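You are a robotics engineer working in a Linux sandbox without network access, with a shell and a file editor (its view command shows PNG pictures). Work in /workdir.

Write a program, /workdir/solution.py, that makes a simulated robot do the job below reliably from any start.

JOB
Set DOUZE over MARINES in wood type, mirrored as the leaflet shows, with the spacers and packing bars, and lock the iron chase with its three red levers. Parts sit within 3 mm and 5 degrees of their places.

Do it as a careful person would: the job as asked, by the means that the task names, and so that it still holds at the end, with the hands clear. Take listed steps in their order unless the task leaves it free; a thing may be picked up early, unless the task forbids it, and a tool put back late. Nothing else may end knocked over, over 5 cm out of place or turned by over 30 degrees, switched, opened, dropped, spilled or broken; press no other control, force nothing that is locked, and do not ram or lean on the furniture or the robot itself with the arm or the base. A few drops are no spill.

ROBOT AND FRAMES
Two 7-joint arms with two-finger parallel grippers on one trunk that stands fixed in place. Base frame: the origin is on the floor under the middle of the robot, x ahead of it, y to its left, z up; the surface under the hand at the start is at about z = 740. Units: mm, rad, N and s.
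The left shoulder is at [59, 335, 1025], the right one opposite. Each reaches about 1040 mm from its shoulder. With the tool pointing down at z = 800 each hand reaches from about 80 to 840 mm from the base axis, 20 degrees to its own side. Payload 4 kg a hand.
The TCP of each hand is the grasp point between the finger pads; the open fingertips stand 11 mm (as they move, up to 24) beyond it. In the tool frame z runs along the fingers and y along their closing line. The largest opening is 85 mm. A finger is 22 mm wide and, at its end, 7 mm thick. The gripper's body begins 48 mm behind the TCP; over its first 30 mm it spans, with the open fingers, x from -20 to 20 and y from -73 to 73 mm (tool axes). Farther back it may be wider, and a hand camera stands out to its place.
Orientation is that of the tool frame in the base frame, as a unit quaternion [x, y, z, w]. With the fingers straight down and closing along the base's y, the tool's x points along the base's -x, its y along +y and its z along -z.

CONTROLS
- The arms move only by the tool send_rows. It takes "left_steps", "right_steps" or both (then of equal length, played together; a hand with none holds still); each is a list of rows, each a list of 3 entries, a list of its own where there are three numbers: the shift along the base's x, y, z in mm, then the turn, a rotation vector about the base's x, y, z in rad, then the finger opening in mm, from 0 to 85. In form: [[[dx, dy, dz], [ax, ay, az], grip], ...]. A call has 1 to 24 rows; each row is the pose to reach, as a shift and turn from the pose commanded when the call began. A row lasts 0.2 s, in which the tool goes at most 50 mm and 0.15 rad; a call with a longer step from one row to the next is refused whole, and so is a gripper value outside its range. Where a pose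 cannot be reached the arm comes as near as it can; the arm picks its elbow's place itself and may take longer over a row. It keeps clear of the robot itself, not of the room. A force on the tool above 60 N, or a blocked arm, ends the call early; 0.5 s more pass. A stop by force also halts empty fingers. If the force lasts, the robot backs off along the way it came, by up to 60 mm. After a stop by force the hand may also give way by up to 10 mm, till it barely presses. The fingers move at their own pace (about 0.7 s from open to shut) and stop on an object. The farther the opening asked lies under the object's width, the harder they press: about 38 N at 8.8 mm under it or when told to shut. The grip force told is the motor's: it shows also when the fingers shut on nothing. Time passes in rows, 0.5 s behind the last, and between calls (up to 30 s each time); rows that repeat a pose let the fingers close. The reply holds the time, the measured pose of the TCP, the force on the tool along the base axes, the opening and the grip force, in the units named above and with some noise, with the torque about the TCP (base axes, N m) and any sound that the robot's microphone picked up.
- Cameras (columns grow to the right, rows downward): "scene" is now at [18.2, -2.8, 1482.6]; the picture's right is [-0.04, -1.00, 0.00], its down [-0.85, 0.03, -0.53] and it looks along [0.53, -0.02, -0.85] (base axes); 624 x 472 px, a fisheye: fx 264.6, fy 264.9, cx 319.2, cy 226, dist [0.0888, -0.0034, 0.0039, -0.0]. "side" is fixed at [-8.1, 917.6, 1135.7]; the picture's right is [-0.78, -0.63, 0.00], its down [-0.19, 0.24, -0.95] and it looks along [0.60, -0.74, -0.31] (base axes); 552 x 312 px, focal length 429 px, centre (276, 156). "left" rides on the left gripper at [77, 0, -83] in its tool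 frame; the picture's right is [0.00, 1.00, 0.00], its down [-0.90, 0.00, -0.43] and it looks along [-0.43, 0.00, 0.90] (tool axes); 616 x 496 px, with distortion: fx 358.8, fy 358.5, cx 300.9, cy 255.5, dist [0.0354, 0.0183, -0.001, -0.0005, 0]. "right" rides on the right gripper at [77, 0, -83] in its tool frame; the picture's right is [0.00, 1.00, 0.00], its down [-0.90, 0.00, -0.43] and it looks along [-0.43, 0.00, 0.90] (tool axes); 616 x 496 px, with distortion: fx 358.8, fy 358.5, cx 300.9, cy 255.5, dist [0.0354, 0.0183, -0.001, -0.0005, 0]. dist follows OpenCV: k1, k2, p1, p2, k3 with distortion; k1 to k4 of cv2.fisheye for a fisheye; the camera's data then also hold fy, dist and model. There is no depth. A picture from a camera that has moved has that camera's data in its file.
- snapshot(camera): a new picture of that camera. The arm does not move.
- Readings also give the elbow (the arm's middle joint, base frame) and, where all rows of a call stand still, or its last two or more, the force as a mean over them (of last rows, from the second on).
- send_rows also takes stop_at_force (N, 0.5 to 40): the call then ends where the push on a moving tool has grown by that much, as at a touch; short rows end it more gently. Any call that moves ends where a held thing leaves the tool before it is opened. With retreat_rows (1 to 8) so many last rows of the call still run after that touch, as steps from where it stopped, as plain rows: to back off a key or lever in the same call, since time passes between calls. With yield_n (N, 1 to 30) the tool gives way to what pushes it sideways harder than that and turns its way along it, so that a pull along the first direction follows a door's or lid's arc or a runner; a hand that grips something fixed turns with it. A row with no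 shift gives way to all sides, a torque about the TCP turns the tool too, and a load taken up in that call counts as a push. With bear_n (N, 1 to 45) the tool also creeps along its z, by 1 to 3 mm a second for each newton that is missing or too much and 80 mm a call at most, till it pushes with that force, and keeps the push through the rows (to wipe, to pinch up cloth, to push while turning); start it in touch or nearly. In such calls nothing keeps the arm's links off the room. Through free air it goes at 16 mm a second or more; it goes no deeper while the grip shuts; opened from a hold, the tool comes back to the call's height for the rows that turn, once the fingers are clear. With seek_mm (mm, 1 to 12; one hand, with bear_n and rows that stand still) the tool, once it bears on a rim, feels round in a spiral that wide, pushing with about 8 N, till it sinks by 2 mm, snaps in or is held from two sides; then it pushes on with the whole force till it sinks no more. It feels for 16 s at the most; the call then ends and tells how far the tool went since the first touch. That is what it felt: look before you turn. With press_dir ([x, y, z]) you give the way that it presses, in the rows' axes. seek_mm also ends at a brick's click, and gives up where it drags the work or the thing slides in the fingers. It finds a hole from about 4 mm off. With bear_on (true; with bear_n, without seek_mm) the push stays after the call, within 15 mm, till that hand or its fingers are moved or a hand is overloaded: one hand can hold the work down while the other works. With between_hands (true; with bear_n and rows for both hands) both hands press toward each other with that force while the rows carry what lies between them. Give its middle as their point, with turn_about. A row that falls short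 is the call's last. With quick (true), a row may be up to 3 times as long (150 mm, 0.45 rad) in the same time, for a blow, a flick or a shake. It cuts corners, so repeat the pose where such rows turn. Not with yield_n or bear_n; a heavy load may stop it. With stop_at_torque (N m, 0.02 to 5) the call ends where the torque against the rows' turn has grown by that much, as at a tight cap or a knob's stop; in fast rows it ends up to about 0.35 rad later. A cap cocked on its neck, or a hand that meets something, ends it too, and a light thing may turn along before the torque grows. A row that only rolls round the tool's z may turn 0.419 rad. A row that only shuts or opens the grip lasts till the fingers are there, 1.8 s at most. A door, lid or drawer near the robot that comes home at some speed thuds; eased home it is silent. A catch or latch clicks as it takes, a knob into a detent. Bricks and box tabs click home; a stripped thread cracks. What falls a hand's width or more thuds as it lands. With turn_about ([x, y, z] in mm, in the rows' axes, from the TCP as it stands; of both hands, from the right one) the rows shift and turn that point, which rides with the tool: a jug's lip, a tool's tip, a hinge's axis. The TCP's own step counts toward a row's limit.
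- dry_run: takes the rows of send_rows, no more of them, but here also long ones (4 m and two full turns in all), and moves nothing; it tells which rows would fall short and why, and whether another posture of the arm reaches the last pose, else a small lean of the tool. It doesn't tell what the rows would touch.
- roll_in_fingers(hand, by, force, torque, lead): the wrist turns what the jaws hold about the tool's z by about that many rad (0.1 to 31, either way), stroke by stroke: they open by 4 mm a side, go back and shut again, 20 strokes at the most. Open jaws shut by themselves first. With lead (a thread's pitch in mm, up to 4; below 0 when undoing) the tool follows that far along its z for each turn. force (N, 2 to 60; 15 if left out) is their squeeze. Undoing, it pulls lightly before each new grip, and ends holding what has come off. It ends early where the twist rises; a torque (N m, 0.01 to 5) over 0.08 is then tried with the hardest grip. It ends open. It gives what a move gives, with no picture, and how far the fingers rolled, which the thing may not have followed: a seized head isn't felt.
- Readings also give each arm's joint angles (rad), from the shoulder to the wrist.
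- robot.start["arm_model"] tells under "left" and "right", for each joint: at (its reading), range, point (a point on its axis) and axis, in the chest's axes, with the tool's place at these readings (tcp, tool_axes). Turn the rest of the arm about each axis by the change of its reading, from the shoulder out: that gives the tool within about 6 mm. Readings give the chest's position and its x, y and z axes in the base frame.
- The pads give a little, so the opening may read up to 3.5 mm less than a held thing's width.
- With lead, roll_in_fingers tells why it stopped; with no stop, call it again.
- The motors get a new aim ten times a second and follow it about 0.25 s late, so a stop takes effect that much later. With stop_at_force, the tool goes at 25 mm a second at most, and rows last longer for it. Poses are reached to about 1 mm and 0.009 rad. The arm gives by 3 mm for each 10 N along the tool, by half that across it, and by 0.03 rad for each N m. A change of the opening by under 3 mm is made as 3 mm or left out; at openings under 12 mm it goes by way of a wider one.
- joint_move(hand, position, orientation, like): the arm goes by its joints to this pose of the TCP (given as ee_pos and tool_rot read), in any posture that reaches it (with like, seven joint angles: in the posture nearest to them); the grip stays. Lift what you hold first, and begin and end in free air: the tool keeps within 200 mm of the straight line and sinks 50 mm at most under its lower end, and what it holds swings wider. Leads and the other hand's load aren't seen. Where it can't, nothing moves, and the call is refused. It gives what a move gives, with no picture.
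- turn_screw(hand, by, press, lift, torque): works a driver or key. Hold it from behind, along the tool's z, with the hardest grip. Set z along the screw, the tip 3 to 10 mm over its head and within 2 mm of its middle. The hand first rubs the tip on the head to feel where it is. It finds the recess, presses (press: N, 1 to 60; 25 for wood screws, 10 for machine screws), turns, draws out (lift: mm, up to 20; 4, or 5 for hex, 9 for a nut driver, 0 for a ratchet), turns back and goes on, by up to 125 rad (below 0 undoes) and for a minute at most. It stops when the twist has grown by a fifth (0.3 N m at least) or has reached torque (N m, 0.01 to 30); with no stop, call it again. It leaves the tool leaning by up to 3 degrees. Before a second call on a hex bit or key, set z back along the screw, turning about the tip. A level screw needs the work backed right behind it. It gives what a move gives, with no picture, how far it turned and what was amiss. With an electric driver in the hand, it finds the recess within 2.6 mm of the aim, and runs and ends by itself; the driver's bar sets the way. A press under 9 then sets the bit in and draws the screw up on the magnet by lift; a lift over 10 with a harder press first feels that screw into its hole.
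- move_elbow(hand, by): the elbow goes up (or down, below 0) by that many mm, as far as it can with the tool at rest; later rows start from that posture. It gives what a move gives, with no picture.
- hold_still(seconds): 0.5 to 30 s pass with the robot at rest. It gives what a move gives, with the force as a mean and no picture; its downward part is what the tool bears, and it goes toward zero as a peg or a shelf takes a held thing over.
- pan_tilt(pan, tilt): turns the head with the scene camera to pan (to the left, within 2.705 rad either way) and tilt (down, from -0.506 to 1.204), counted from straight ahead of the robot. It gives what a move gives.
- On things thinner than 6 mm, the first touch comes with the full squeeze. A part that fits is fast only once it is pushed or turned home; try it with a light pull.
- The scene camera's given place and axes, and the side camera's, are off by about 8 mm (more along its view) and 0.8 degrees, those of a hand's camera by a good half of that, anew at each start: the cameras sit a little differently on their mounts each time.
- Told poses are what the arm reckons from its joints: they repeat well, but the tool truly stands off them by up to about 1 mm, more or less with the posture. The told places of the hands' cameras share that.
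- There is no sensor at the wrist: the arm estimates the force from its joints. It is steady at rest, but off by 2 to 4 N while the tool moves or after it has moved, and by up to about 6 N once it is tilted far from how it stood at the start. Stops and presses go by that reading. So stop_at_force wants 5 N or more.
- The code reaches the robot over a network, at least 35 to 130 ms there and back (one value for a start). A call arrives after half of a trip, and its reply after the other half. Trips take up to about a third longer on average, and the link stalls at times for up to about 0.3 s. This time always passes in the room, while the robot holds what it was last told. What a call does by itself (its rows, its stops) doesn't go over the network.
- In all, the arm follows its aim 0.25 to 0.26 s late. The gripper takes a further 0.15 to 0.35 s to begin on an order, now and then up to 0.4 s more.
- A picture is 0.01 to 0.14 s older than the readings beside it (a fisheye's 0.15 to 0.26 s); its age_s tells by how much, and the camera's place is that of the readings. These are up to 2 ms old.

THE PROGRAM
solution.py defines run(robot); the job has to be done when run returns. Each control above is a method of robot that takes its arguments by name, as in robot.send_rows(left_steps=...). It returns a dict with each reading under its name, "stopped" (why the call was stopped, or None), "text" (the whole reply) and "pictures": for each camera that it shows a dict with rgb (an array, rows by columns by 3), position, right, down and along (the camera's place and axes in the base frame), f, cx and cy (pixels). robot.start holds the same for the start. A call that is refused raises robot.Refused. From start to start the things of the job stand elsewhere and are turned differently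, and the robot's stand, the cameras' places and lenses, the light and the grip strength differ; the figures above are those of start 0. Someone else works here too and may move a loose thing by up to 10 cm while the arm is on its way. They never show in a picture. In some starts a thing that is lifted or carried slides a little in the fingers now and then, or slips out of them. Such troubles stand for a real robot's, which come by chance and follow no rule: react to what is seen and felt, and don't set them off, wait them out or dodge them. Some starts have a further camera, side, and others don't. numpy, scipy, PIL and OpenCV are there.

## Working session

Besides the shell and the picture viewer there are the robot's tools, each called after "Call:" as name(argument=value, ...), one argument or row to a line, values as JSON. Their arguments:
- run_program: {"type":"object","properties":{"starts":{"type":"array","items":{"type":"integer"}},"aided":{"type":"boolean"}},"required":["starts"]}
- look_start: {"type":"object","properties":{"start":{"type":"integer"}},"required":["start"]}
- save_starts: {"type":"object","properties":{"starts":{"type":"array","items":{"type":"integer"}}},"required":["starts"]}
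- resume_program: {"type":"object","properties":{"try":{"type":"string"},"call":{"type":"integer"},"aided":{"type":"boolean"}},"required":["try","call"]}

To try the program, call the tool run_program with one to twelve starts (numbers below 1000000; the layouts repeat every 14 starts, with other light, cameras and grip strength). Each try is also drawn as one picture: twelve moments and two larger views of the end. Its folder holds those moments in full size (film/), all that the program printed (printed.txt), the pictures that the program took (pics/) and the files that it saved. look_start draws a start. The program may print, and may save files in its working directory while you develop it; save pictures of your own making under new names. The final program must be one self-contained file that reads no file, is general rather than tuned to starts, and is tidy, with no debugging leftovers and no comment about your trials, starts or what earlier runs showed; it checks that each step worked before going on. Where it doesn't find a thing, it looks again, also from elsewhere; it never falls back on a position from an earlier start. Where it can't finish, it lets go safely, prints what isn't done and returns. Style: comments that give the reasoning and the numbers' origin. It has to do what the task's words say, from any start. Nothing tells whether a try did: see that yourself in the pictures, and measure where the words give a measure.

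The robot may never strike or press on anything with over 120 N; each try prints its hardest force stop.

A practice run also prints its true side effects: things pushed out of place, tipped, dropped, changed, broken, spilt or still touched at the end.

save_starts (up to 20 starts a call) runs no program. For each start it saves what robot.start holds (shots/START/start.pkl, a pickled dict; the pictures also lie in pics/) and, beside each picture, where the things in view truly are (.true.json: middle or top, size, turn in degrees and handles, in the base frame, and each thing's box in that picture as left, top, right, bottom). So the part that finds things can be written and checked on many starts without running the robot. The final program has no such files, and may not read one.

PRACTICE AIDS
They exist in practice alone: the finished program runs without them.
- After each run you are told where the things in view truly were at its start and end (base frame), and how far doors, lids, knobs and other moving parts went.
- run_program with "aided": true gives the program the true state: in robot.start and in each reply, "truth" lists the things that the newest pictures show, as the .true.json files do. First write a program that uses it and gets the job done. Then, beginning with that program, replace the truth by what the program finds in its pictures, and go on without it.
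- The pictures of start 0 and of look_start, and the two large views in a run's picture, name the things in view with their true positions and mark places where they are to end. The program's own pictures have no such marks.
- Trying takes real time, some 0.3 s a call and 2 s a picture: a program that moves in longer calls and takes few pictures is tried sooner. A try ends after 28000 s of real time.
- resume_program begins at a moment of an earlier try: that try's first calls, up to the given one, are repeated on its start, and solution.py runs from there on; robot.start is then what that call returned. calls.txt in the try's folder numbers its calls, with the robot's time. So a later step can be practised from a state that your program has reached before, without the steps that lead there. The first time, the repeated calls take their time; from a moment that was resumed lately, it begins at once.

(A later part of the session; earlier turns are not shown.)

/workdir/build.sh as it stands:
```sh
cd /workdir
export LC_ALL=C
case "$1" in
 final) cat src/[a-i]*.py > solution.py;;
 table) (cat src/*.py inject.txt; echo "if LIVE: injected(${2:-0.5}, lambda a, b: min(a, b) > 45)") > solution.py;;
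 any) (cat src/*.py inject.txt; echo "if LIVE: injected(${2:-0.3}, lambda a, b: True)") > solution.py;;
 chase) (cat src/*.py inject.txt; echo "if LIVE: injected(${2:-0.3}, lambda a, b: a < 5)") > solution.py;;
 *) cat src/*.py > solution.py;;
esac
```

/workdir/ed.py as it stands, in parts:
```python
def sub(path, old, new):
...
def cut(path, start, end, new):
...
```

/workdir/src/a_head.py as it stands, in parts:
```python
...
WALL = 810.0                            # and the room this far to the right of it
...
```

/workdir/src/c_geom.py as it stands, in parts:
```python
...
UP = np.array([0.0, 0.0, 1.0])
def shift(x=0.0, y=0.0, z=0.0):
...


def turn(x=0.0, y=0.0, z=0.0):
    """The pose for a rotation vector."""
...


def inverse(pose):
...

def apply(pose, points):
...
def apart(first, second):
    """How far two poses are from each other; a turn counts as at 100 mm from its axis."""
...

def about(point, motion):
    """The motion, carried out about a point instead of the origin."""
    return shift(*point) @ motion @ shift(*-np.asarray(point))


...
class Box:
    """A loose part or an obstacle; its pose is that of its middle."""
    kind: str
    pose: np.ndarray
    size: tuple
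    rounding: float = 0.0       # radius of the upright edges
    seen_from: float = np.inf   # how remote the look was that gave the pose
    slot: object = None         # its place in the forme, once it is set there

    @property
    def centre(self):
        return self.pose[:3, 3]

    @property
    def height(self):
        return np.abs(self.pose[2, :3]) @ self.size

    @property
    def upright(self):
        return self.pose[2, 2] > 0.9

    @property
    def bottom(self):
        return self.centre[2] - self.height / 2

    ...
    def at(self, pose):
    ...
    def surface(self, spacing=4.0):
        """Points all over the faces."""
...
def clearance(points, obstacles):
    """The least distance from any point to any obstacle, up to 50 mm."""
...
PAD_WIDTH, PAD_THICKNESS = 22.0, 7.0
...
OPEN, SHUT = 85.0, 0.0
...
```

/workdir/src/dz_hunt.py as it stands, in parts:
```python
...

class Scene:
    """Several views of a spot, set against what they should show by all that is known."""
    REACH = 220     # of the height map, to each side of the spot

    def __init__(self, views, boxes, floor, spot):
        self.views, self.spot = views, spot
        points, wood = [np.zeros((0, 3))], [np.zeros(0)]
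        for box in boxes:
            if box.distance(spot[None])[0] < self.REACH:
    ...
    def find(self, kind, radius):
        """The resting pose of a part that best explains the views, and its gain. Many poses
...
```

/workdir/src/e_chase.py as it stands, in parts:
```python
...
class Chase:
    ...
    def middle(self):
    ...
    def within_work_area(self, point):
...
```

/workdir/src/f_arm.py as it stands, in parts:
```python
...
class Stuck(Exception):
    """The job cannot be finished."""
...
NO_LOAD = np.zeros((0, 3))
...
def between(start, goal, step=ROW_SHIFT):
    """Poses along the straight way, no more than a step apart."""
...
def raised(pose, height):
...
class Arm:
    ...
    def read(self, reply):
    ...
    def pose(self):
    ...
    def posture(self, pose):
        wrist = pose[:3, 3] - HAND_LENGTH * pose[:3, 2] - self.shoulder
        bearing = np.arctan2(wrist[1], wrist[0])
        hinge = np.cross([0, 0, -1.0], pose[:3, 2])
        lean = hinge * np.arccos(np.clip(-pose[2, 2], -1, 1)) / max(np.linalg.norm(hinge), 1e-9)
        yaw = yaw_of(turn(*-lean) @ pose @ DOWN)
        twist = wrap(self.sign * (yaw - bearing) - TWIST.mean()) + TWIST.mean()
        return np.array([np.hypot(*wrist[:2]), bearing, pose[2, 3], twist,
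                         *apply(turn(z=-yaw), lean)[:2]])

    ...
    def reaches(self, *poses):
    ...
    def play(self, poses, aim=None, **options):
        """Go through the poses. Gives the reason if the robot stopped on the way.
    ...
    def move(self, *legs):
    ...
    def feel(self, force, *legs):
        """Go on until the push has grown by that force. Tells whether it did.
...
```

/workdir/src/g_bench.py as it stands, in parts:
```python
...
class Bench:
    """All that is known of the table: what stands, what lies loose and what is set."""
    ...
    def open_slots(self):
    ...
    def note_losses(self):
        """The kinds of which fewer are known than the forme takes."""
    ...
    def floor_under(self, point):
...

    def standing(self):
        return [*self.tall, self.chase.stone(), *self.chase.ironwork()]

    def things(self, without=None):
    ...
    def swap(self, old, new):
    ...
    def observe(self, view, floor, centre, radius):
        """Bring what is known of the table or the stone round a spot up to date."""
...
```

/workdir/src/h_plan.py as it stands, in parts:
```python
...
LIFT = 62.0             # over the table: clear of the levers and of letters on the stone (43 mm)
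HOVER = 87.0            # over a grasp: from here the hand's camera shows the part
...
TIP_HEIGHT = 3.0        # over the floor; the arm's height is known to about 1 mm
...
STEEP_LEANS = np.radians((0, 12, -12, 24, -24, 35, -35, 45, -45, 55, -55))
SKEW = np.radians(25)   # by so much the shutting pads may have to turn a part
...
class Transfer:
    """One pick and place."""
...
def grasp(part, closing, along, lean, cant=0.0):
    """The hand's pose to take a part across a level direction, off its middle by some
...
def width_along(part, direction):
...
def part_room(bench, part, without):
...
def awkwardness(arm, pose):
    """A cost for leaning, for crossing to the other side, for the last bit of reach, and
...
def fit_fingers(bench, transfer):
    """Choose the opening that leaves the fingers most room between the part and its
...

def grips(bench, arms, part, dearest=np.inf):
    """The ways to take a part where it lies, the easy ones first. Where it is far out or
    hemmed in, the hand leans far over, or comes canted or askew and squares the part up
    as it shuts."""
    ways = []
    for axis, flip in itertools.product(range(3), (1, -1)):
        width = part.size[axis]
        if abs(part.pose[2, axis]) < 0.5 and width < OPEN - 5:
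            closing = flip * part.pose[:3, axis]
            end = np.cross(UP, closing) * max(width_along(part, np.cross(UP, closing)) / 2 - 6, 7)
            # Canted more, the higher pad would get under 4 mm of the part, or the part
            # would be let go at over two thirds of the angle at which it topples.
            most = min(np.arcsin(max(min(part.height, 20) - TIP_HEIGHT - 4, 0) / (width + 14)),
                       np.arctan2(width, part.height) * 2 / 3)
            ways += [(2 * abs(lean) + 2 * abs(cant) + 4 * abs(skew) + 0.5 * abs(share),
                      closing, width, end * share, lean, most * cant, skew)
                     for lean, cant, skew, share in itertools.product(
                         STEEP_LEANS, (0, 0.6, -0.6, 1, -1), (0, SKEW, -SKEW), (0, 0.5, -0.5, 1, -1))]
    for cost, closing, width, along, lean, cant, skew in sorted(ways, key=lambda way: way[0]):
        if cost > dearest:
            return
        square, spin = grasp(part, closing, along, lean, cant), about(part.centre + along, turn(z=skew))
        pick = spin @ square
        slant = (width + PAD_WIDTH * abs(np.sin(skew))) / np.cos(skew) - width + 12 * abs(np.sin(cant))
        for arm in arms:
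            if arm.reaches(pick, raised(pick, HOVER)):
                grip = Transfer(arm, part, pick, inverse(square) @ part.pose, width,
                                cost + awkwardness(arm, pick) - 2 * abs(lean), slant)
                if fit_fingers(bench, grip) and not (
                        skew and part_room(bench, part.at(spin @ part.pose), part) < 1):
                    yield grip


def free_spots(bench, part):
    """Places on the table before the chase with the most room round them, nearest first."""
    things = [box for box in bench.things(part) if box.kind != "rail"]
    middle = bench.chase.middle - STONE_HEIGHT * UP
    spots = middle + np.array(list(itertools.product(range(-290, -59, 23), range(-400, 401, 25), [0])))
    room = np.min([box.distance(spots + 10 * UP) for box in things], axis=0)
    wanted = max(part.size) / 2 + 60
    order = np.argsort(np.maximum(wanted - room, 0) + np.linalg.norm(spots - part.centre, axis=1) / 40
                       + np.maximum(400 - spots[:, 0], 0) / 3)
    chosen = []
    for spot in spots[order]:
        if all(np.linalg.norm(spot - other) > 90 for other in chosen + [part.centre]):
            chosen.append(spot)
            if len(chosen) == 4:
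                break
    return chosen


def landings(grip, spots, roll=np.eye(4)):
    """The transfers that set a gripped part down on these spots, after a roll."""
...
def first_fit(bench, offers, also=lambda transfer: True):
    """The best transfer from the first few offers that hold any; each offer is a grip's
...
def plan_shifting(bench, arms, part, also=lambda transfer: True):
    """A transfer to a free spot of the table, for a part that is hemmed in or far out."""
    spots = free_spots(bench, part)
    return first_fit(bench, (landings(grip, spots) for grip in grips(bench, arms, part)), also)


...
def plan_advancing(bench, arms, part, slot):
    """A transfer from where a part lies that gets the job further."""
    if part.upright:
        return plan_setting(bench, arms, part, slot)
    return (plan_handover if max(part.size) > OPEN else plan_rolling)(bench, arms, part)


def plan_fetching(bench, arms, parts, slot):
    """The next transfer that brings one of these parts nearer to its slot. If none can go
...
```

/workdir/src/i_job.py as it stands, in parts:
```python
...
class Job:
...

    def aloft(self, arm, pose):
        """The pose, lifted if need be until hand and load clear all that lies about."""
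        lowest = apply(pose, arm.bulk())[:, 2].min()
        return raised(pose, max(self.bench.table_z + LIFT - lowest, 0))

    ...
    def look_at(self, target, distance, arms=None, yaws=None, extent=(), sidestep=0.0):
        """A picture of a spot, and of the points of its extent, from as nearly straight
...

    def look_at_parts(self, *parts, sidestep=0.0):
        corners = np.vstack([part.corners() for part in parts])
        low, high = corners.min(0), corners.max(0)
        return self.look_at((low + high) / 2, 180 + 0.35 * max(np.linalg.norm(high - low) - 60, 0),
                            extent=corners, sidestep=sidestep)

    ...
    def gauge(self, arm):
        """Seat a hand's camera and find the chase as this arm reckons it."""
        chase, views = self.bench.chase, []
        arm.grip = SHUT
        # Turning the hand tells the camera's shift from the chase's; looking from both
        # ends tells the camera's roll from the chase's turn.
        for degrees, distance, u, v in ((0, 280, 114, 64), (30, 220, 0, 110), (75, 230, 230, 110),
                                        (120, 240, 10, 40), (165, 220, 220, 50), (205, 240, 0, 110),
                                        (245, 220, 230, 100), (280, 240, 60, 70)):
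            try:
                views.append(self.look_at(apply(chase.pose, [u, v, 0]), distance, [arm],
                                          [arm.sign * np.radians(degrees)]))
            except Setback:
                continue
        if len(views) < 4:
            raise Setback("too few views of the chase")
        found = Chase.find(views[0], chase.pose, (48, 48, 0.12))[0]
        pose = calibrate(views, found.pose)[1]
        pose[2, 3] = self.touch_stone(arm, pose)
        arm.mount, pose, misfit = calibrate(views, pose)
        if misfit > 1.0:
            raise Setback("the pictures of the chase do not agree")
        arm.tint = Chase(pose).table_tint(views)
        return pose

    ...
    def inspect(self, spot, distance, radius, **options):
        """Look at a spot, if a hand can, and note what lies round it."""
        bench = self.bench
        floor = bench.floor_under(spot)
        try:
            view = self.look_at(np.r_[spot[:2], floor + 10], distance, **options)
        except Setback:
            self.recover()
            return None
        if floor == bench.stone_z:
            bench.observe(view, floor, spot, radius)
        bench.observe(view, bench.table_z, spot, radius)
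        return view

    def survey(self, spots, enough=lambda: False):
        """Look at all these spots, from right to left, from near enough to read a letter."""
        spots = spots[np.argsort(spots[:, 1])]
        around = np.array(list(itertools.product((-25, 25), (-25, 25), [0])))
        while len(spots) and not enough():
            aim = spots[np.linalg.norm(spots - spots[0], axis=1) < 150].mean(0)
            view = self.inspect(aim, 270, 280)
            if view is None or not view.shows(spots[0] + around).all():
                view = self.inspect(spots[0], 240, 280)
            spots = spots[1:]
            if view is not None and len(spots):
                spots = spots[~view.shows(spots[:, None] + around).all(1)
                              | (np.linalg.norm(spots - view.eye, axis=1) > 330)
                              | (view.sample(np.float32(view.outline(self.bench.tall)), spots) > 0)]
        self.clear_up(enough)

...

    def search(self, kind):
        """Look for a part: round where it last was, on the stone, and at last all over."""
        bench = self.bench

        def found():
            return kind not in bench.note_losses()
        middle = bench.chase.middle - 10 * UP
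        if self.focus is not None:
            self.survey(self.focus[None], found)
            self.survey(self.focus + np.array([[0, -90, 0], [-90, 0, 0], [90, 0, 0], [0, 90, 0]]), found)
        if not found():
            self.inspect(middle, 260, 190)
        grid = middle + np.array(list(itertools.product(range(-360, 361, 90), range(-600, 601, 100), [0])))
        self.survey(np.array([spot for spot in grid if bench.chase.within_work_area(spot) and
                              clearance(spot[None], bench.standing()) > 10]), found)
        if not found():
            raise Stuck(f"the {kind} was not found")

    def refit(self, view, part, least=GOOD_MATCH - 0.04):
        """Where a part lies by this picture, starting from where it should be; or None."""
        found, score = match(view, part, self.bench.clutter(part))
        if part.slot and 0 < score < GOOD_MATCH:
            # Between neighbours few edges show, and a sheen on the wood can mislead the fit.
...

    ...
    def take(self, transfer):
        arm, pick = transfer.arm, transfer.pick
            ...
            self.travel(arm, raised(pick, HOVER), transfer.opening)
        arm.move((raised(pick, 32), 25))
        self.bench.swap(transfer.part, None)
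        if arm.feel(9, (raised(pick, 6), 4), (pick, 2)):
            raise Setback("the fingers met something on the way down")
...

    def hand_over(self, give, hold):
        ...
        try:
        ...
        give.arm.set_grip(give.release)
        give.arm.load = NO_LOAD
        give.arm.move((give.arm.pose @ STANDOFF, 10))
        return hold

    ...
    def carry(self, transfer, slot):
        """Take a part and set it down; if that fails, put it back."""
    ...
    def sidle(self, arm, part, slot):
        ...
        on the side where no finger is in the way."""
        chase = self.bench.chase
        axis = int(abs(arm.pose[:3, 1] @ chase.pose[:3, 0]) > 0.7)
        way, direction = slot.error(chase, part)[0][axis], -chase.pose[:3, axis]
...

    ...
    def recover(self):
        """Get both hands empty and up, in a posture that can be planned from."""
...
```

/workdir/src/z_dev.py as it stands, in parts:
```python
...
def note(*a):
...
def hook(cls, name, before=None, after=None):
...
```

```bash
cd /workdir; cat src/z_dev.py inject.txt; cat t_mc.py; cat t_hunt.py; cat rp.py; cat ed.py
```

```text
import pickle, time, os, copy, traceback
np.set_printoptions(precision=2, suppress=True, linewidth=160)
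LIVE = 'run_path' in __name__
NOTES = open('notes.txt', 'w') if LIVE else __import__('sys').stdout
CALLS, LOG, JOB, SNAP = [0], [], [], {}
TEXTS = open('texts.txt' if LIVE else '/dev/null', 'w')
INJECT = None
#INJECT#
def note(*a):
    print(*[round(float(x), 2) if isinstance(x, (float, np.floating)) else x for x in a], f'#{len(LOG) - 1} c{CALLS[0]}', file=NOTES, flush=True)
def att(b): return '' if b.upright else ' ~' + str(b.pose[2, :3].round(1)) + str(b.pose[:2, 2].round(1))
def show(boxes):
    note(" | ".join(f"{b.kind} {b.centre[0]:.1f} {b.centre[1]:.1f} {np.degrees(yaw_of(b.pose)):.0f}{att(b)} @{b.seen_from:.0f}" for b in sorted(boxes, key=lambda b: b.kind)))
def hook(cls, name, before=None, after=None):
    f = getattr(cls, name)
    def g(self, *a, **k):
        if before: before(self, *a, **k)
        out = f(self, *a, **k)
        if after: after(self, out, *a, **k)
        return out
    setattr(cls, name, g)
def keep(x): return {k: (SLOTS.index(v) if k == "slot" and v else v) for k, v in vars(x).items()}
if LIVE:
    deg = lambda arm, p: np.degrees(arm.posture(p)[3:]).round()
    hook(Arm, "look", after=lambda s, v: LOG.append(dict(side=s.side, pose=s.pose, gap=s.gap, offset=s.offset.copy(), mount=s.mount, tint=s.tint, told=v.told,
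         parts=[keep(x) for x in JOB[0].bench.parts], upset=set(JOB[0].bench.upset))))
    hook(Job, "__init__", after=lambda s, o, r: JOB.append(s))
    hook(Setback, "__init__", before=lambda s, *a: note("SETBACK", *a))
    hook(Stuck, "__init__", before=lambda s, *a: note("STUCK", *a))
    hook(Job, "gauge", after=lambda s, p, arm: note(arm.side, arm.mount[:3, 3], rotation_vector(arm.mount) * 1000, p[:3, 3], np.degrees(yaw_of(p))))
    hook(Job, "compose", before=lambda s: show(s.bench.loose))
    hook(Job, "search", before=lambda s, k: note("  search", k), after=lambda s, o, k: show([b for b in s.bench.loose if b.kind in (k, "wood")]))
    hook(Job, "inspect", after=lambda s, o, spot, *a, **k: s.bench.upset and (note("  inspect", spot[:2].round(), o is not None), show([b for b in s.bench.loose if b.kind in s.bench.upset or b.kind == "wood"])))
    hook(Job, "set_part", before=lambda s, slot: note("==", SLOTS.index(slot), slot.kind, max(a.reply["time_s"] for a in s.arms)))
    hook(Job, "carry", before=lambda s, t, slot: note("  carry", t.part.kind + att(t.part), t.arm.side, "handover" if t.onward else "to", (t.onward or t).landed.centre.round(), att((t.onward or t).landed), t.cost, t.opening, deg(t.arm, t.pick), deg(t.arm, t.place)))
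    hook(Job, "grip", after=lambda s, o, t: note("  gripped", t.arm.side, t.width, t.arm.gap, (t.arm.pose - t.pick)[:3, 3], t.arm.force))
    hook(Job, "lower", after=lambda s, o, t, place, *a: note("  landed", bool(t.arm.reply["stopped"]), (t.arm.pose - place)[:3, 3], t.arm.force, t.arm.gap))
    hook(Job, "push", after=lambda s, o, part, d, dist, over: note("  push", o, part.kind, d[:2], dist))
    def errs(s, parts, slots):
        note("  off", " | ".join("%s %.1f %.1f %.1f" % (p.kind[:5], *p.slot.error(s.bench.chase, p)[0], np.degrees(p.slot.error(s.bench.chase, p)[1])) for p in parts))
    hook(Job, "measure", after=errs)
    hook(Job, "read_levers", after=lambda s, o: note("  levers", np.degrees(s.bench.chase.turned)))
    hook(Arm, "play", after=lambda s, o, poses, aim=None, **k: aim is not None and note("  lever", s.side, s.force, o))
    _match = match
    def match(view, part, *a, **k):
        found, score = _match(view, part, *a, **k)
        if __import__('sys')._getframe(1).f_code.co_name == "refit" and (score < 0.93 or not part.slot):
            note("  refit", part.kind + att(part), score, (found.centre - part.centre)[:2])
        return found, score

class Counted:
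    def __init__(s, r): s.r, s.start, s.Refused = r, r.start, r.Refused
    def __getattr__(s, name):
        def call(**k):
            CALLS[0] += 1
            out = getattr(s.r, name)(**k)
            text = out.get("text", "")
            TEXTS.write(f"--- {CALLS[0]} {name} " + " ".join(f"{a}={b[-1] if a.endswith('steps') else b} ({len(b) if a.endswith('steps') else ''})" for a, b in k.items()) + "\n" + text + "\n"); TEXTS.flush()
            if (out.get("stopped") and "as was asked" not in out["stopped"]) or "sound" in text.lower() or "heard" in text.lower():
                note("    REPLY", out.get("stopped"), "|", [l for l in text.splitlines() if "sound" in l.lower() or "heard" in l.lower()])
            return out
        return call

_run = run
def run(robot):
    robot = Counted(robot); t0 = time.time()
    try:
        (INJECT or _run)(robot)
    except Exception as why:
        traceback.print_exc(file=NOTES); print("FAILED", repr(why))
    finally:
        note("END real", time.time() - t0, "cpu", time.process_time())
        job = JOB[0]; b = job.bench
        pickle.dump(dict(log=LOG, chase=b.chase.pose, tall=[keep(x) for x in b.tall], loose=[keep(x) for x in b.loose],
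                         arms={a.side: (a.mount, a.tint, a.offset) for a in job.arms}), open("log.pkl", "wb"))
def injected(p, where):
    rng = np.random.default_rng(); done = set(); _follow = Arm.follow
    def follow(self, poses):
        job = JOB[0]; fr = __import__('sys')._getframe
        if len(self.load) and fr(1).f_code.co_name == 'go' and len(poses) > 8:
            key = len(job.bench.open_slots())
            if key not in done:
                done.add(key)
                st = job.bench.chase.stone()
                far = lambda q: st.distance(np.c_[apply(q, self.load)[:, :2], np.full(len(self.load), 750)]).min()
                ks = [k for k in range(5, len(poses)) if where(far(poses[k]), far(poses[min(k + 1, len(poses) - 1)]))]
                if ks and rng.random() < (1 if key in (10, 2, 1) else p):
                    k = int(rng.choice(ks)); g = float(min(self.gap + 14, 85))
                    if k > 18: self.play(poses[:k - 15])
                    seg = poses[(k - 15 if k > 18 else 0):k + 1]; last = self.pose; seg = seg + [seg[-1]] * 2
                    rows = [[(q - last)[:3, 3].tolist(), rotation_vector(q @ inverse(last)).tolist(), g if j >= len(seg) - 5 else float(self.grip)] for j, q in enumerate(seg)]
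                    self.read(self.robot.send_rows(**{f"{self.side}_steps": rows})); self.grip = g
                    raise Setback("INJECTED DROP at %s" % self.pose[:3, 3].round())
        return _follow(self, poses)
    Arm.follow = follow
"""random single-part placements round the chase: is there a plan?"""
from rp import *
d=pickle.load(open('shots/0/start.pkl','rb'))
class R: start=d
arms=[Arm(R,'left'),Arm(R,'right')]
seed,n,mode=int(sys.argv[1]),int(sys.argv[2]),sys.argv[3]
rng=np.random.default_rng(seed); slope=turn(y=LEAFLET_LEAN-np.pi/2); res=Counter()
def drop(B,kind,att=np.eye(4),near=None,far=False,gap=8):
    while True:
        p=B.chase.middle[:2]+rng.uniform([-340,-600],[330,600]) if near is None else near+rng.uniform(-110,110,2)
        r=np.hypot(*p)
        if r>1010 or p[0]<290 or far and r<800 or not B.chase.within_work_area(np.r_[p,750]): continue
        lf=B.tall[0]
        if p[0]>lf.centre[0]-110 and abs(p[1]-lf.centre[1])<235: continue
        b=lying(kind,*p,740,rng.uniform(0,7),att)
        if clearance(b.surface(),B.things())>gap: return b
for k in range(n):
    ch=Chase(shift(rng.choice([654,704,754]),rng.choice([-44,-94,-144,-194]),760)@turn(z=np.pi/2))
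    lf=span("leaflet",shift(ch.pose[0,3]+rng.uniform(155,170),ch.middle[1]+rng.uniform(-45,100),740)@slope,(0,LEAFLET_SLOPE+10),(-223,223),(-120,10))
    B=Bench(ch,[lf]); i=int(rng.choice([*range(17),7,15,15,16])); sl=SLOTS[i]
    B.parts=[replace(part_at(s.kind,s.pose(ch)),slot=s) for s in SLOTS[:i]]+[lying('C',*(ch.pose[:2,3]+[-145,383]),740,np.pi/2),lying('P',*(ch.pose[:2,3]+[-74,383]),740,np.pi/2)]
    att=np.eye(4)
    if mode=='tip':
        while True:
            att=[turn(x=np.pi/2),turn(y=np.pi/2),turn(x=np.pi)][rng.integers(3 if sl.kind in GLYPHS else 2)]
            if part_at(sl.kind,att).height<40: break
    part=B.swap(None,drop(B,sl.kind,att,far=mode=='far',gap=3))
    for j,s in enumerate(SLOTS[i+1:]): B.swap(None,drop(B,s.kind,near=part.centre[:2] if j<2 and mode=='near' else None,gap=3 if mode=='near' else 30))
    t0=time.time(); steps=[]; start=part
    try:
        for _ in range(6):
            t=plan_fetching(B,arms,[b for b in B.loose if b is part],sl); u=t.onward or t
            lean=np.degrees(np.arccos(min(-t.pick[2,2],1)))
            t.arm.load=apply(t.hold,box_points(t.part.size,12.0)); t.arm.grip=t.width
            up=lambda a,p: raised(p,max(740+LIFT-apply(p,a.bulk())[:,2].min(),0))
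            steps.append(f"{'H' if t.onward else ''}{'' if t.part is part else 'other '}{t.arm.side[0]} c{t.cost:.1f} l{lean:.0f} s{t.slant:.0f}")
            try: t.arm.route(up(t.arm,t.pick),up(t.arm,t.place),B.things(t.part))
            except Setback: steps[-1]+=' NOROUTE'
            t.arm.load=NO_LOAD
            try: t.arm.route(t.arm.rest,raised(t.pick,HOVER),B.things())
            except Setback: steps[-1]+=' NOROUTE0'
            new=B.swap(t.part,u.landed)
            if t.part is part: part=new
            if B.floor_under(part.centre)>750: break
        else: steps.append('LOOP')
    except Setback as why: steps.append('NOWAY')
    txt=' | '.join(steps); bad=any(w in txt for w in('NO','LOOP')); res['bad' if bad else len(steps)]+=1
    if bad or len(sys.argv)>4: print(k,sl.kind,start.centre.round(),'dir',np.degrees(np.arctan2(*start.pose[1::-1,np.argmax(start.size)])).round(),'chase',ch.pose[:2,3],'leaf',lf.centre[:2].round(),f'{time.time()-t0:.0f}s',txt,flush=True)
print(mode,res)
from rp import *
def wire(v,b,im,col,k):
    p=np.int32(((v.project(b.corners())+.5)*k-.5)*16)
    for j,(f,n) in enumerate(zip(BOX_FACES,Window.normals(b.pose))):
        if (v.eye-b.corners()[f[0]])@n>0: cv2.polylines(im,[p[f]],True,(255,0,255) if j==5 else col,1,cv2.LINE_AA,4)
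def sheet(views,b,spot,R=110,k=2):
    o=[]
    for v in views:
        im=cv2.resize(v.rgb.astype('u1'),None,fx=k,fy=k,interpolation=cv2.INTER_CUBIC); im=(255*(im/255.)**.7).astype('u1'); wire(v,b,im,(0,255,0),k)
        c=v.project(b.centre)*k; o.append(cv2.getRectSubPix(im,(2*R*k*3//4,)*2,tuple(map(float,c))))
    return np.hstack(o)
def tilt(b): return np.degrees(np.arccos(np.abs(b.pose[2,:3]).max()))
if __name__=='__main__':
  rows=[]
  for a in sys.argv[1:]:
    p,kind,xy,idx=a.split(':'); r=Run('runs/'+p); idx=list(map(int,idx.split(','))); V=[r.view(i) for i in idx]
    B=Bench(r.chase,r.tall,[mk(b) for b in r.log[idx[0]]['parts'] if b['kind']!='wood']); spot=np.r_[eval(xy),760.]
    t0=time.time(); S=Scene(V,[b for b in B.things() if b not in B.tall],B.table_z,spot); t1=time.time(); b,g=S.find(kind,80)
    print(a,b.centre.round(1),'up',b.pose[2,:3].round(2),'gain',round(g),f'{t1-t0:.1f} {time.time()-t1:.1f}s'); rows.append(sheet(V,b,spot))
  Image.fromarray(np.vstack(rows)).save('v/a.png')
"""replay helpers"""
import glob,os
from t_find import *
def mk(d): return Box(**{k:(SLOTS[v] if k=="slot" and v is not None else v) for k,v in d.items()})
class Run:
        s.path=path; s.start=int(path.rstrip('/').split('start')[-1]); s.d=pickle.load(open(path+'/log.pkl','rb'))
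        s.files=[f for f in sorted(glob.glob(path+'/pics/*.png'),key=lambda f:int(os.path.basename(f).split('_')[0])) if ('left' in f or 'right' in f) and '/000_' not in f]
        s.log=s.d['log']; s.chase=Chase(s.d['chase']); s.tall=[mk(b) for b in s.d.get('tall',[])]; s.loose=[mk(b) for b in s.d['loose']]
    def view(s,i):
        e=s.log[i]; P=load(s.files[i]); m,t,o=s.d['arms'][e['side']]; P['position']=P['position']+o
        return View(P,t,m,shift(*(o-e['offset']))@e['pose'],e['gap'])
    def truth(s): return [t.at(shift(z=s.chase.pose[2,3]-760)@t.pose) for t in truth(s.start%14)]
def sub(path, old, new):
    path='/workdir/src/'+path+'.py'
    s=open(path).read(); assert s.count(old)==1,(path,old[:70],s.count(old)); open(path,'w').write(s.replace(old,new))
def cut(path, start, end, new):
    path='/workdir/src/'+path+'.py'
    s=open(path).read(); assert s.count(start)==1,(path,start,s.count(start)); a=s.index(start); b=s.index(end,a) if end else len(s)
    open(path,'w').write(s[:a]+new+s[b:])
```

```bash
cd /workdir; export OMP_NUM_THREADS=1; sh build.sh; python - <<'E'
s=open('t_mc.py').read()
if 'a.wall' not in s:
    s=s.replace("    B=Bench(ch,[lf]);","    for a in arms: a.wall=ch.middle[1]-WALL\n    B=Bench(ch,[lf]);")
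    open('t_mc.py','w').write(s)
E
(timeout 500 python t_mc.py 1 200 far > /tmp/far.txt 2>&1 &) ; timeout 500 python t_mc.py 2 120 near > /tmp/near.txt 2>&1; sleep 20; cat /tmp/far.txt /tmp/near.txt; cat t_find.py | head -40
```

```text
far Counter({1: 150, 2: 50})
near Counter({1: 102, 2: 18})
import sys,time; from dev import load,json,pickle,Image,Rot
from solution import *
def tool_of(d,h):
    T=shift(*d[h+'_ee_pos']); T[:3,:3]=Rot.from_quat(d[h+'_tool_rot']).as_matrix(); return T
def kind(t):
    n=t['name']; return n.split()[1].upper() if n.startswith('letter') else {'blank':'spacer','thin':'strip','short':'short bar','long':'long bar'}[n.split()[0]]
def truth(s):
    return [lying(kind(t),*t['centre'][:2],740,np.radians(t['yaw']+(90 if kind(t)=='short bar' else 180))) for t in json.load(open(f'shots/{s}/pics/000_scene.true.json'))['things']]
def overlay(v,boxes,col=(0,255,0),im=None,k=1):
    im=cv2.resize(v.rgb.astype('u1'),None,fx=k,fy=k,interpolation=cv2.INTER_CUBIC) if im is None else im
    for b in boxes:
        p=(v.project(b.corners())+.5)*k-.5
        cv2.polylines(im,[np.int32(p[[1,3,7,5]]*16)],True,col,1,cv2.LINE_AA,4); cv2.putText(im,b.kind,np.int32(p.max(0)),0,.5,col)
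    return im
if __name__=='__main__':
  n=ok=0; ims=[]
  for s in list(range(14))+[14,15,28,29]:
    d=pickle.load(open(f'shots/{s}/start.pkl','rb')); T=truth(s); msg=[]
    for h in ('left','right'):
        v=View(d['pictures'][h],tool=tool_of(d,h)); t0=time.time(); F,S=find_parts(v,740)
        for t in T:
            if v.shows(t.corners()).all() and np.linalg.norm(t.centre-v.eye)<480:
                n+=1; c=[f for f in F if np.linalg.norm(f.centre-t.centre)<16]
                if not c: msg.append(f'miss {t.kind}@{np.linalg.norm(t.centre-v.eye):.0f}'); continue
                f=c[0]; e=np.degrees(wrap(yaw_of(f.pose)-yaw_of(t.pose)))
                if t.kind in 'IO' or t.kind not in GLYPHS: e=(e+90)%180-90
                if f.kind!=t.kind or abs(e)>5: msg.append(f'{t.kind}->{f.kind} {e:.0f}')
                else: ok+=1
        msg+=[f'extra {f.kind}' for f in F if f.kind not in ('C','P','long bar') and min(np.linalg.norm(f.centre-t.centre) for t in T)>16]
        if s in (4,8,9): ims.append(overlay(v,S,(255,0,255),overlay(v,F))//(2-v.free[...,None]))
    print(s,round(time.time()-t0,1),msg)
  print(ok,n); Image.fromarray(np.vstack([np.hstack(ims[:3]),np.hstack(ims[3:])])).save('v/a.png')
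```

```bash
cd /workdir; export OMP_NUM_THREADS=1; rm -rf src_pre17; cp -r src src_pre17; python - <<'E'
from ed import *
# geometry
sub('c_geom','''def about(point, motion):''','''def turn_onto(first, second):
    """The least turn that takes one direction into another."""
    hinge = np.cross(first, second)
    sine = np.linalg.norm(hinge)
    return hinge * np.arctan2(sine, np.dot(first, second)) / max(sine, 1e-9)


def about(point, motion):''')
sub('c_geom','''    @property
    def bottom(self):''','''    @property
    def levelling(self):
        """The least turn that would lay it flat, though not on end."""
        axis = (np.abs(self.pose[2, :3]) * np.less(self.size, 40)).argmax()
        return turn(*turn_onto(self.pose[:3, axis] * np.sign(self.pose[2, axis]), UP))

    @property
    def bottom(self):''')
sub('f_arm','''        hinge = np.cross([0, 0, -1.0], pose[:3, 2])
        lean = hinge * np.arccos(np.clip(-pose[2, 2], -1, 1)) / max(np.linalg.norm(hinge), 1e-9)
''','''        lean = turn_onto(-UP, pose[:3, 2])
''')
sub('g_bench','''    def standing(self):''','''    def lies_flat(self, part):
        return part.levelling[2, 2] > 0.999 and abs(part.bottom - self.floor_under(part.centre)) < 3

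    def standing(self):''')
cut('h_plan','def grips(','def free_spots','''def grips(bench, arms, part, dearest=np.inf):
    """The ways to take a part where it lies, the easy ones first. Where it is far out or
    hemmed in, the hand leans far over, or grips high up, or comes canted or askew and
    squares the part up as it shuts. A tilted part is taken with the hand tilted alike."""
    level = about(part.centre, part.levelling)
    flat, ways = part.at(level @ part.pose), []
    spare = min(flat.height, 20) - TIP_HEIGHT - 4       # the pads need 4 mm of the part's height
    for axis, flip in itertools.product(range(3), (1, -1)):
        width = part.size[axis]
        if abs(flat.pose[2, axis]) < 0.5 and width < OPEN - 5:
            closing = flip * flat.pose[:3, axis]
            end = np.cross(UP, closing) * max(width_along(flat, np.cross(UP, closing)) / 2 - 6, 7)
            # Canted more, it would be let go at over two thirds of the angle at which it topples.
            most = min(np.arcsin(spare / (width + 14)), np.arctan2(width, flat.height) * 2 / 3)
            ways += [(2 * abs(lean) + 2 * abs(cant) + 1.5 * rise + 4 * abs(skew) + 0.5 * abs(share),
                      closing, width, end * share + UP * spare * rise, lean, most * cant, skew)
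                     for lean, (cant, rise), skew, share in itertools.product(
                         STEEP_LEANS, ((0, 0), (0.6, 0), (-0.6, 0), (1, 0), (-1, 0), (0, 0.5), (0, 1)),
                         (0, SKEW, -SKEW), (0, 0.5, -0.5, 1, -1))]
    for cost, closing, width, along, lean, cant, skew in sorted(ways, key=lambda way: way[0]):
        if cost > dearest:
            return
        square = grasp(flat, closing, along, lean, cant)
        spin = inverse(level) @ about(part.centre + along, turn(z=skew))
        pick = spin @ square
        slant = (width + PAD_WIDTH * abs(np.sin(skew))) / np.cos(skew) - width + 12 * abs(np.sin(cant))
        for arm in arms:
            if arm.reaches(pick, raised(pick, HOVER)):
                grip = Transfer(arm, part, pick, inverse(square) @ flat.pose, width,
                                cost + awkwardness(arm, pick) - 2 * abs(lean), slant)
                if fit_fingers(bench, grip) and not (
                        skew and part_room(bench, part.at(spin @ flat.pose), part) < 1):
                    yield grip


''')
sub('h_plan','''    """A transfer to a free spot of the table, for a part that is hemmed in or far out."""
    spots = free_spots(bench, part)
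    return first_fit(bench, (landings(grip, spots) for grip in grips(bench, arms, part)), also)''',
'''    """A transfer to a free spot of the table, for a part that is hemmed in, far out or
    lying on something."""
    spots = free_spots(bench, part)
    return first_fit(bench, (landings(grip, spots, part.levelling)
                             for grip in grips(bench, arms, part)), also)''')
sub('h_plan','''    if part.upright:
        return plan_setting''','''    if not bench.lies_flat(part):
        return None
    if part.upright:
        return plan_setting''')
cut('i_job','    def search(self','    def refit(','''    def rummage(self, kind, spot):
        """Look from three sides for a part that has fallen on or against other things.
        If it is there, take it out at once, as it hides what lies under it."""
        bench, views = self.bench, []
        spot = np.r_[spot[:2], bench.floor_under(spot) + 15]
        for degrees in (0, 120, 240):
            with contextlib.suppress(Setback):
                views.append(self.look_at(spot, 250, yaws=[np.radians(degrees + d) for d in (-20, 0, 20)]))
            self.recover()
        if len(views) < 2:
            return
        known = [box for box in bench.things() if box.kind != "wood" and box not in bench.tall]
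        part, gain = Scene(views, known, bench.table_z, spot).find(kind, 80)
        if gain > LEAST_GAIN:
            bench.parts = [box for box in bench.parts if box.kind != "wood"
                           or clearance(box.surface(), [part]) > 10] + [part]
            self.focus = part.centre
            slot = next(slot for slot in bench.open_slots() if slot.kind == kind)
            try:
                self.carry(plan_fetching(bench, self.arms, [part], slot), slot)
            finally:
                bench.swap(part, None)

    def search(self, kind):
        """Look for a part: round where it last was, on the stone, and at last all over."""
        bench = self.bench

        def found():
            return kind not in bench.note_losses()

        def rummage_at(spots):
            for spot in spots:
                if not found():
                    self.rummage(kind, spot)

        def strays():
            return [box.centre for box in bench.loose if box.kind == "wood"]
        middle, focus = bench.chase.middle - 10 * UP, self.focus
        if focus is not None:
            self.survey(focus[None], found)
            self.survey(focus + np.array([[0, -90, 0], [-90, 0, 0], [90, 0, 0], [0, 90, 0]]), found)
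            rummage_at([*sorted(strays(), key=lambda spot: np.linalg.norm(spot - focus))[:2], focus])
        if not found():
            self.inspect(middle, 260, 190)
        rummage_at(middle + np.array([[0, -70, 0], [0, 70, 0]]))
        grid = middle + np.array(list(itertools.product(range(-360, 361, 90), range(-600, 601, 100), [0])))
        self.survey(np.array([spot for spot in grid if bench.chase.within_work_area(spot) and
                              clearance(spot[None], bench.standing()) > 10]), found)
        rummage_at(strays())
        if not found():
            raise Stuck(f"the {kind} was not found")

''')
sub('i_job','''        arm.move((raised(pick, 32), 25))
        self.bench.swap(transfer.part, None)
        if arm.feel(9, (raised(pick, 6), 4), (pick, 2)):''','''        # The fingers come down along the part's own sides, which may be tilted.
        entry, near = (shift(*way * transfer.part.levelling[2, :3]) @ pick for way in (17.5, 6))
        arm.move((raised(entry, 15), 25))
        self.bench.swap(transfer.part, None)
        if arm.feel(9, (entry, 4), (near, 4), (pick, 2)):''')
sub('i_job','''            arm.load = NO_LOAD
            arm.play(between(arm.pose, self.aloft(arm, arm.pose), 8))
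''','''            # What has slipped out may lie on top of the type, right under the fingers.
            clear = self.aloft(arm, arm.pose, LIFT + 35 * bool(len(arm.load)))
            arm.load = NO_LOAD
            if apart(clear, arm.pose) > 1:
                arm.play(between(arm.pose, clear, 8))
''')
sub('i_job','''    def aloft(self, arm, pose):''','''    def aloft(self, arm, pose, height=LIFT):''')
sub('i_job','''self.bench.table_z + LIFT - lowest, 0))''','''self.bench.table_z + height - lowest, 0))''')
sub('dz_hunt','''class Scene:''','''LEAST_GAIN = 100.0      # square mm; a quarter of the smallest face of a spacer


class Scene:''')
sub('z_dev','''    hook(Job, "set_part",''','''    hook(Scene, "find", after=lambda s, o, kind, r: note("  HUNT", kind, s.spot.round(), "->", o[0].centre.round(1), o[0].pose[2, :3].round(2), "gain", float(o[1]), len(s.views)))
    hook(Job, "set_part",''')
E
sh build.sh; python -c "import solution"; (timeout 500 python t_mc.py 1 100 far > /tmp/far.txt 2>&1 &) ; timeout 500 python t_mc.py 3 60 tip > /tmp/near.txt 2>&1; sleep 10; cat /tmp/far.txt /tmp/near.txt
```

```text
far Counter({1: 75, 2: 25})
tip Counter({2: 39, 3: 19, 4: 2})
```

```bash
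cd /workdir; export OMP_NUM_THREADS=1; python - <<'E'
from ed import *
sub('c_geom','"""The least turn that takes one direction into another."""','"""The least turn that takes one direction into another, as a rotation vector."""')
sub('i_job','''    def look_at_parts(self''','''    def glance(self, target, distance, **options):
        """The same, or None if no hand gets there."""
        try:
            return self.look_at(target, distance, **options)
        except Setback:
            self.recover()
            return None

    def look_at_parts(self''')
sub('i_job','''        chase, views = self.bench.chase, []
        arm.grip = SHUT''','''        chase = self.bench.chase
        arm.grip = SHUT''')
cut('i_job','''        for degrees, distance, u, v in ((0, 280''','''        if len(views) < 4:''','''        stations = ((0, 280, 114, 64), (30, 220, 0, 110), (75, 230, 230, 110), (120, 240, 10, 40),
                    (165, 220, 220, 50), (205, 240, 0, 110), (245, 220, 230, 100), (280, 240, 60, 70))
        views = [view for degrees, distance, u, v in stations if (view := self.glance(
            apply(chase.pose, [u, v, 0]), distance, arms=[arm], yaws=[arm.sign * np.radians(degrees)]))]
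''')
cut('i_job','''        try:
            view = self.look_at(np.r_[spot[:2], floor + 10]''','''    def survey(''','''        view = self.glance(np.r_[spot[:2], floor + 10], distance, **options)
        if view:
            if floor == bench.stone_z:
                bench.observe(view, floor, spot, radius)
            bench.observe(view, bench.table_z, spot, radius)
        return view

''')
cut('i_job','''        bench, views = self.bench, []
        spot = np.r_[spot[:2], bench.floor_under(spot) + 15]''','''        if len(views) < 2:''','''        bench = self.bench
        spot = np.r_[spot[:2], bench.floor_under(spot) + 15]
        views = [view for side in (0, 120, 240) if (view := self.glance(
            spot, 250, yaws=[np.radians(side + degrees) for degrees in (-20, 0, 20)]))]
''')
E
sh build.sh chase 0.5; python -c "import solution"
```

```text
(no output)
```

Call:
run_program(
  starts=[20,21,22,23],
)

```text
start 20: the program ran to its end; ended at 2413 s after 882 calls; force stops 0; side effects: none; picture: runs/017_start20/film.png
truly, at the start (base frame, mm): blank spacer middle [420.0, -98.0, 748.0], turned 2.0 degrees; letter d block middle [666.0, -258.0, 752.0], turned 157.0 degrees; letter o block middle [685.0, 284.0, 752.0], turned 157.0 degrees; letter u block middle [499.0, -338.0, 752.0], turned 122.0 degrees; letter z block middle [562.0, -181.0, 752.0], turned 0.0 degrees; letter e block middle [331.0, -145.0, 752.0], turned 137.0 degrees; blank spacer middle [595.0, -303.0, 748.0], turned -25.0 degrees; letter m block middle [596.0, 359.0, 752.0], turned 137.0 degrees; letter a block middle [323.0, 66.0, 752.0], turned 91.0 degrees; letter r block middle [661.0, 490.0, 752.0], turned -95.0 degrees; letter i block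 middle [426.0, 130.0, 752.0], turned 11.0 degrees; letter n block middle [740.0, 53.0, 752.0], turned -19.0 degrees; letter e block middle [452.0, -32.0, 752.0], turned -11.0 degrees; letter s block middle [721.0, 176.0, 752.0], turned -101.0 degrees; thin spacing strip middle [368.0, 314.0, 748.0], turned -61.0 degrees; short packing bar middle [837.0, 355.0, 748.0], turned 153.0 degrees
truly, at the end (base frame, mm): blank spacer middle [636.0, 72.0, 768.0], turned 90.0 degrees; letter d block middle [636.0, -55.0, 772.0], turned -90.0 degrees; letter o block middle [636.0, -27.0, 772.0], turned 90.0 degrees; letter u block middle [636.0, 0.0, 772.0], turned -90.0 degrees; letter z block middle [636.0, 25.0, 772.0], turned -90.0 degrees; letter e block middle [592.0, 49.0, 772.0], turned -90.0 degrees; blank spacer middle [636.0, -82.0, 768.0], turned -90.0 degrees; letter m block middle [592.0, -77.0, 772.0], turned -90.0 degrees; letter a block middle [592.0, -45.0, 772.0], turned -90.0 degrees; letter r block middle [592.0, -17.0, 772.0], turned -90.0 degrees; letter i block middle [591.0, 3.0, 772.0], turned 90.0 degrees; letter n block middle [591.0, 24.0, 772.0], turned 90.0 degrees; letter e block middle [636.0, 48.0, 772.0], turned -90.0 degrees; letter s block middle [592.0, 72.0, 772.0], turned -90.0 degrees; thin spacing strip middle [614.0, -5.0, 768.0], turned 90.0 degrees; short packing bar middle [614.0, 92.0, 768.0], turned 1.0 degrees
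DOUZE over MARINES is set and the chase is locked.

start 21: the program ran to its end; ended at 2100 s after 795 calls; force stops 0; side effects: none; picture: runs/017_start21/film.png
truly, at the start (base frame, mm): blank spacer middle [723.0, -234.0, 748.0], turned -170.0 degrees; letter d block middle [385.0, -307.0, 752.0], turned 63.0 degrees; letter o block middle [540.0, 381.0, 752.0], turned -72.0 degrees; letter u block middle [510.0, -278.0, 752.0], turned 176.0 degrees; letter z block middle [593.0, -398.0, 752.0], turned 146.0 degrees; letter e block middle [593.0, -246.0, 752.0], turned 54.0 degrees; blank spacer middle [356.0, -224.0, 748.0], turned 156.0 degrees; letter m block middle [429.0, 391.0, 752.0], turned -126.0 degrees; letter a block middle [501.0, 181.0, 752.0], turned -50.0 degrees; letter r block middle [660.0, 234.0, 752.0], turned -156.0 degrees; letter i block middle [740.0, 27.0, 752.0], turned -52.0 degrees; letter n block middle [378.0, -121.0, 752.0], turned -109.0 degrees; letter e block middle [431.0, -173.0, 752.0], turned -160.0 degrees; letter s block middle [787.0, 308.0, 752.0], turned 151.0 degrees; thin spacing strip middle [714.0, 156.0, 748.0], turned 87.0 degrees; short packing bar middle [669.0, 326.0, 748.0], turned -44.0 degrees
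truly, at the end (base frame, mm): blank spacer middle [636.0, -131.0, 768.0], turned 90.0 degrees; letter d block middle [636.0, -105.0, 772.0], turned -90.0 degrees; letter o block middle [636.0, -77.0, 772.0], turned -90.0 degrees; letter u block middle [636.0, -50.0, 772.0], turned -90.0 degrees; letter z block middle [636.0, -25.0, 772.0], turned -90.0 degrees; letter e block middle [636.0, -2.0, 772.0], turned -90.0 degrees; blank spacer middle [636.0, 22.0, 768.0], turned 90.0 degrees; letter m block middle [592.0, -127.0, 772.0], turned -90.0 degrees; letter a block middle [591.0, -95.0, 772.0], turned -90.0 degrees; letter r block middle [591.0, -67.0, 772.0], turned -90.0 degrees; letter i block middle [592.0, -47.0, 772.0], turned 90.0 degrees; letter n block middle [592.0, -26.0, 772.0], turned 90.0 degrees; letter e block middle [591.0, -1.0, 772.0], turned -90.0 degrees; letter s block middle [592.0, 23.0, 772.0], turned -90.0 degrees; thin spacing strip middle [614.0, -54.0, 768.0], turned -90.0 degrees; short packing bar middle [614.0, 42.0, 768.0], turned -180.0 degrees
DOUZE over MARINES is set and the chase is locked.

start 22: the program ran to its end; ended at 1661 s after 595 calls; force stops 0; side effects: none; picture: runs/017_start22/film.png
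truly, at the start (base frame, mm): blank spacer middle [787.0, -266.0, 748.0], turned -116.0 degrees; letter d block middle [679.0, -596.0, 752.0], turned 124.0 degrees; letter o block middle [538.0, 128.0, 752.0], turned 17.0 degrees; letter u block middle [847.0, -494.0, 752.0], turned 94.0 degrees; letter z block middle [582.0, -368.0, 752.0], turned 111.0 degrees; letter e block middle [639.0, -324.0, 752.0], turned 81.0 degrees; blank spacer middle [674.0, -517.0, 748.0], turned 101.0 degrees; letter m block middle [631.0, 117.0, 752.0], turned -155.0 degrees; letter a block middle [466.0, -7.0, 752.0], turned -174.0 degrees; letter r block middle [443.0, 357.0, 752.0], turned 94.0 degrees; letter i block middle [523.0, 320.0, 752.0], turned 104.0 degrees; letter n block middle [385.0, -435.0, 752.0], turned -178.0 degrees; letter e block middle [676.0, -427.0, 752.0], turned -137.0 degrees; letter s block middle [529.0, 28.0, 752.0], turned -90.0 degrees; thin spacing strip middle [552.0, 255.0, 748.0], turned -3.0 degrees; short packing bar middle [761.0, 215.0, 748.0], turned 23.0 degrees
truly, at the end (base frame, mm): letter d block middle [736.0, -155.0, 772.0], turned -90.0 degrees; letter o block middle [736.0, -127.0, 772.0], turned -90.0 degrees; letter u block middle [736.0, -99.0, 772.0], turned -90.0 degrees; letter z block middle [736.0, -74.0, 772.0], turned -90.0 degrees; letter e block middle [639.0, -324.0, 752.0], turned 81.0 degrees; blank spacer middle [736.0, -27.0, 768.0], turned 90.0 degrees; letter m block middle [692.0, -177.0, 772.0], turned -90.0 degrees; letter a block middle [692.0, -145.0, 772.0], turned -90.0 degrees; letter r block middle [692.0, -117.0, 772.0], turned -90.0 degrees; letter i block middle [692.0, -97.0, 772.0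], turned -90.0 degrees; letter n block middle [684.0, -74.0, 772.0], turned -90.0 degrees; letter e block middle [736.0, -51.0, 772.0], turned -90.0 degrees; letter s block middle [529.0, 26.0, 752.0], turned -86.0 degrees; thin spacing strip middle [714.0, -104.0, 768.0], turned 90.0 degrees; short packing bar middle [761.0, 215.0, 748.0], turned 23.0 degrees; long packing bar middle [855.0, -215.0, 748.0], turned -84.0 degrees
Not finished: the N cannot be brought home (not set: N, E, S, long bar, short bar; levers open: 3).

start 23: the program ran to its end; ended at 2179 s after 860 calls; force stops 0; side effects: none; picture: runs/017_start23/film.png
truly, at the start (base frame, mm): blank spacer middle [569.0, -454.0, 748.0], turned 162.0 degrees; letter d block middle [560.0, -99.0, 752.0], turned 48.0 degrees; letter o block middle [515.0, 381.0, 752.0], turned 38.0 degrees; letter u block middle [811.0, -107.0, 752.0], turned -64.0 degrees; letter z block middle [663.0, -182.0, 752.0], turned -100.0 degrees; letter e block middle [740.0, -417.0, 752.0], turned -70.0 degrees; blank spacer middle [529.0, -197.0, 748.0], turned -69.0 degrees; letter m block middle [459.0, 16.0, 752.0], turned 161.0 degrees; letter a block middle [711.0, 267.0, 752.0], turned 140.0 degrees; letter r block middle [581.0, 421.0, 752.0], turned 165.0 degrees; letter i block middle [526.0, 131.0, 752.0], turned 72.0 degrees; letter n block middle [533.0, -22.0, 752.0], turned 98.0 degrees; letter e block middle [741.0, -143.0, 752.0], turned 109.0 degrees; letter s block middle [572.0, 504.0, 752.0], turned -180.0 degrees; thin spacing strip middle [661.0, 465.0, 748.0], turned 107.0 degrees; short packing bar middle [855.0, 12.0, 748.0], turned 98.0 degrees
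truly, at the end (base frame, mm): 
DOUZE over MARINES is set and the chase is locked.
```

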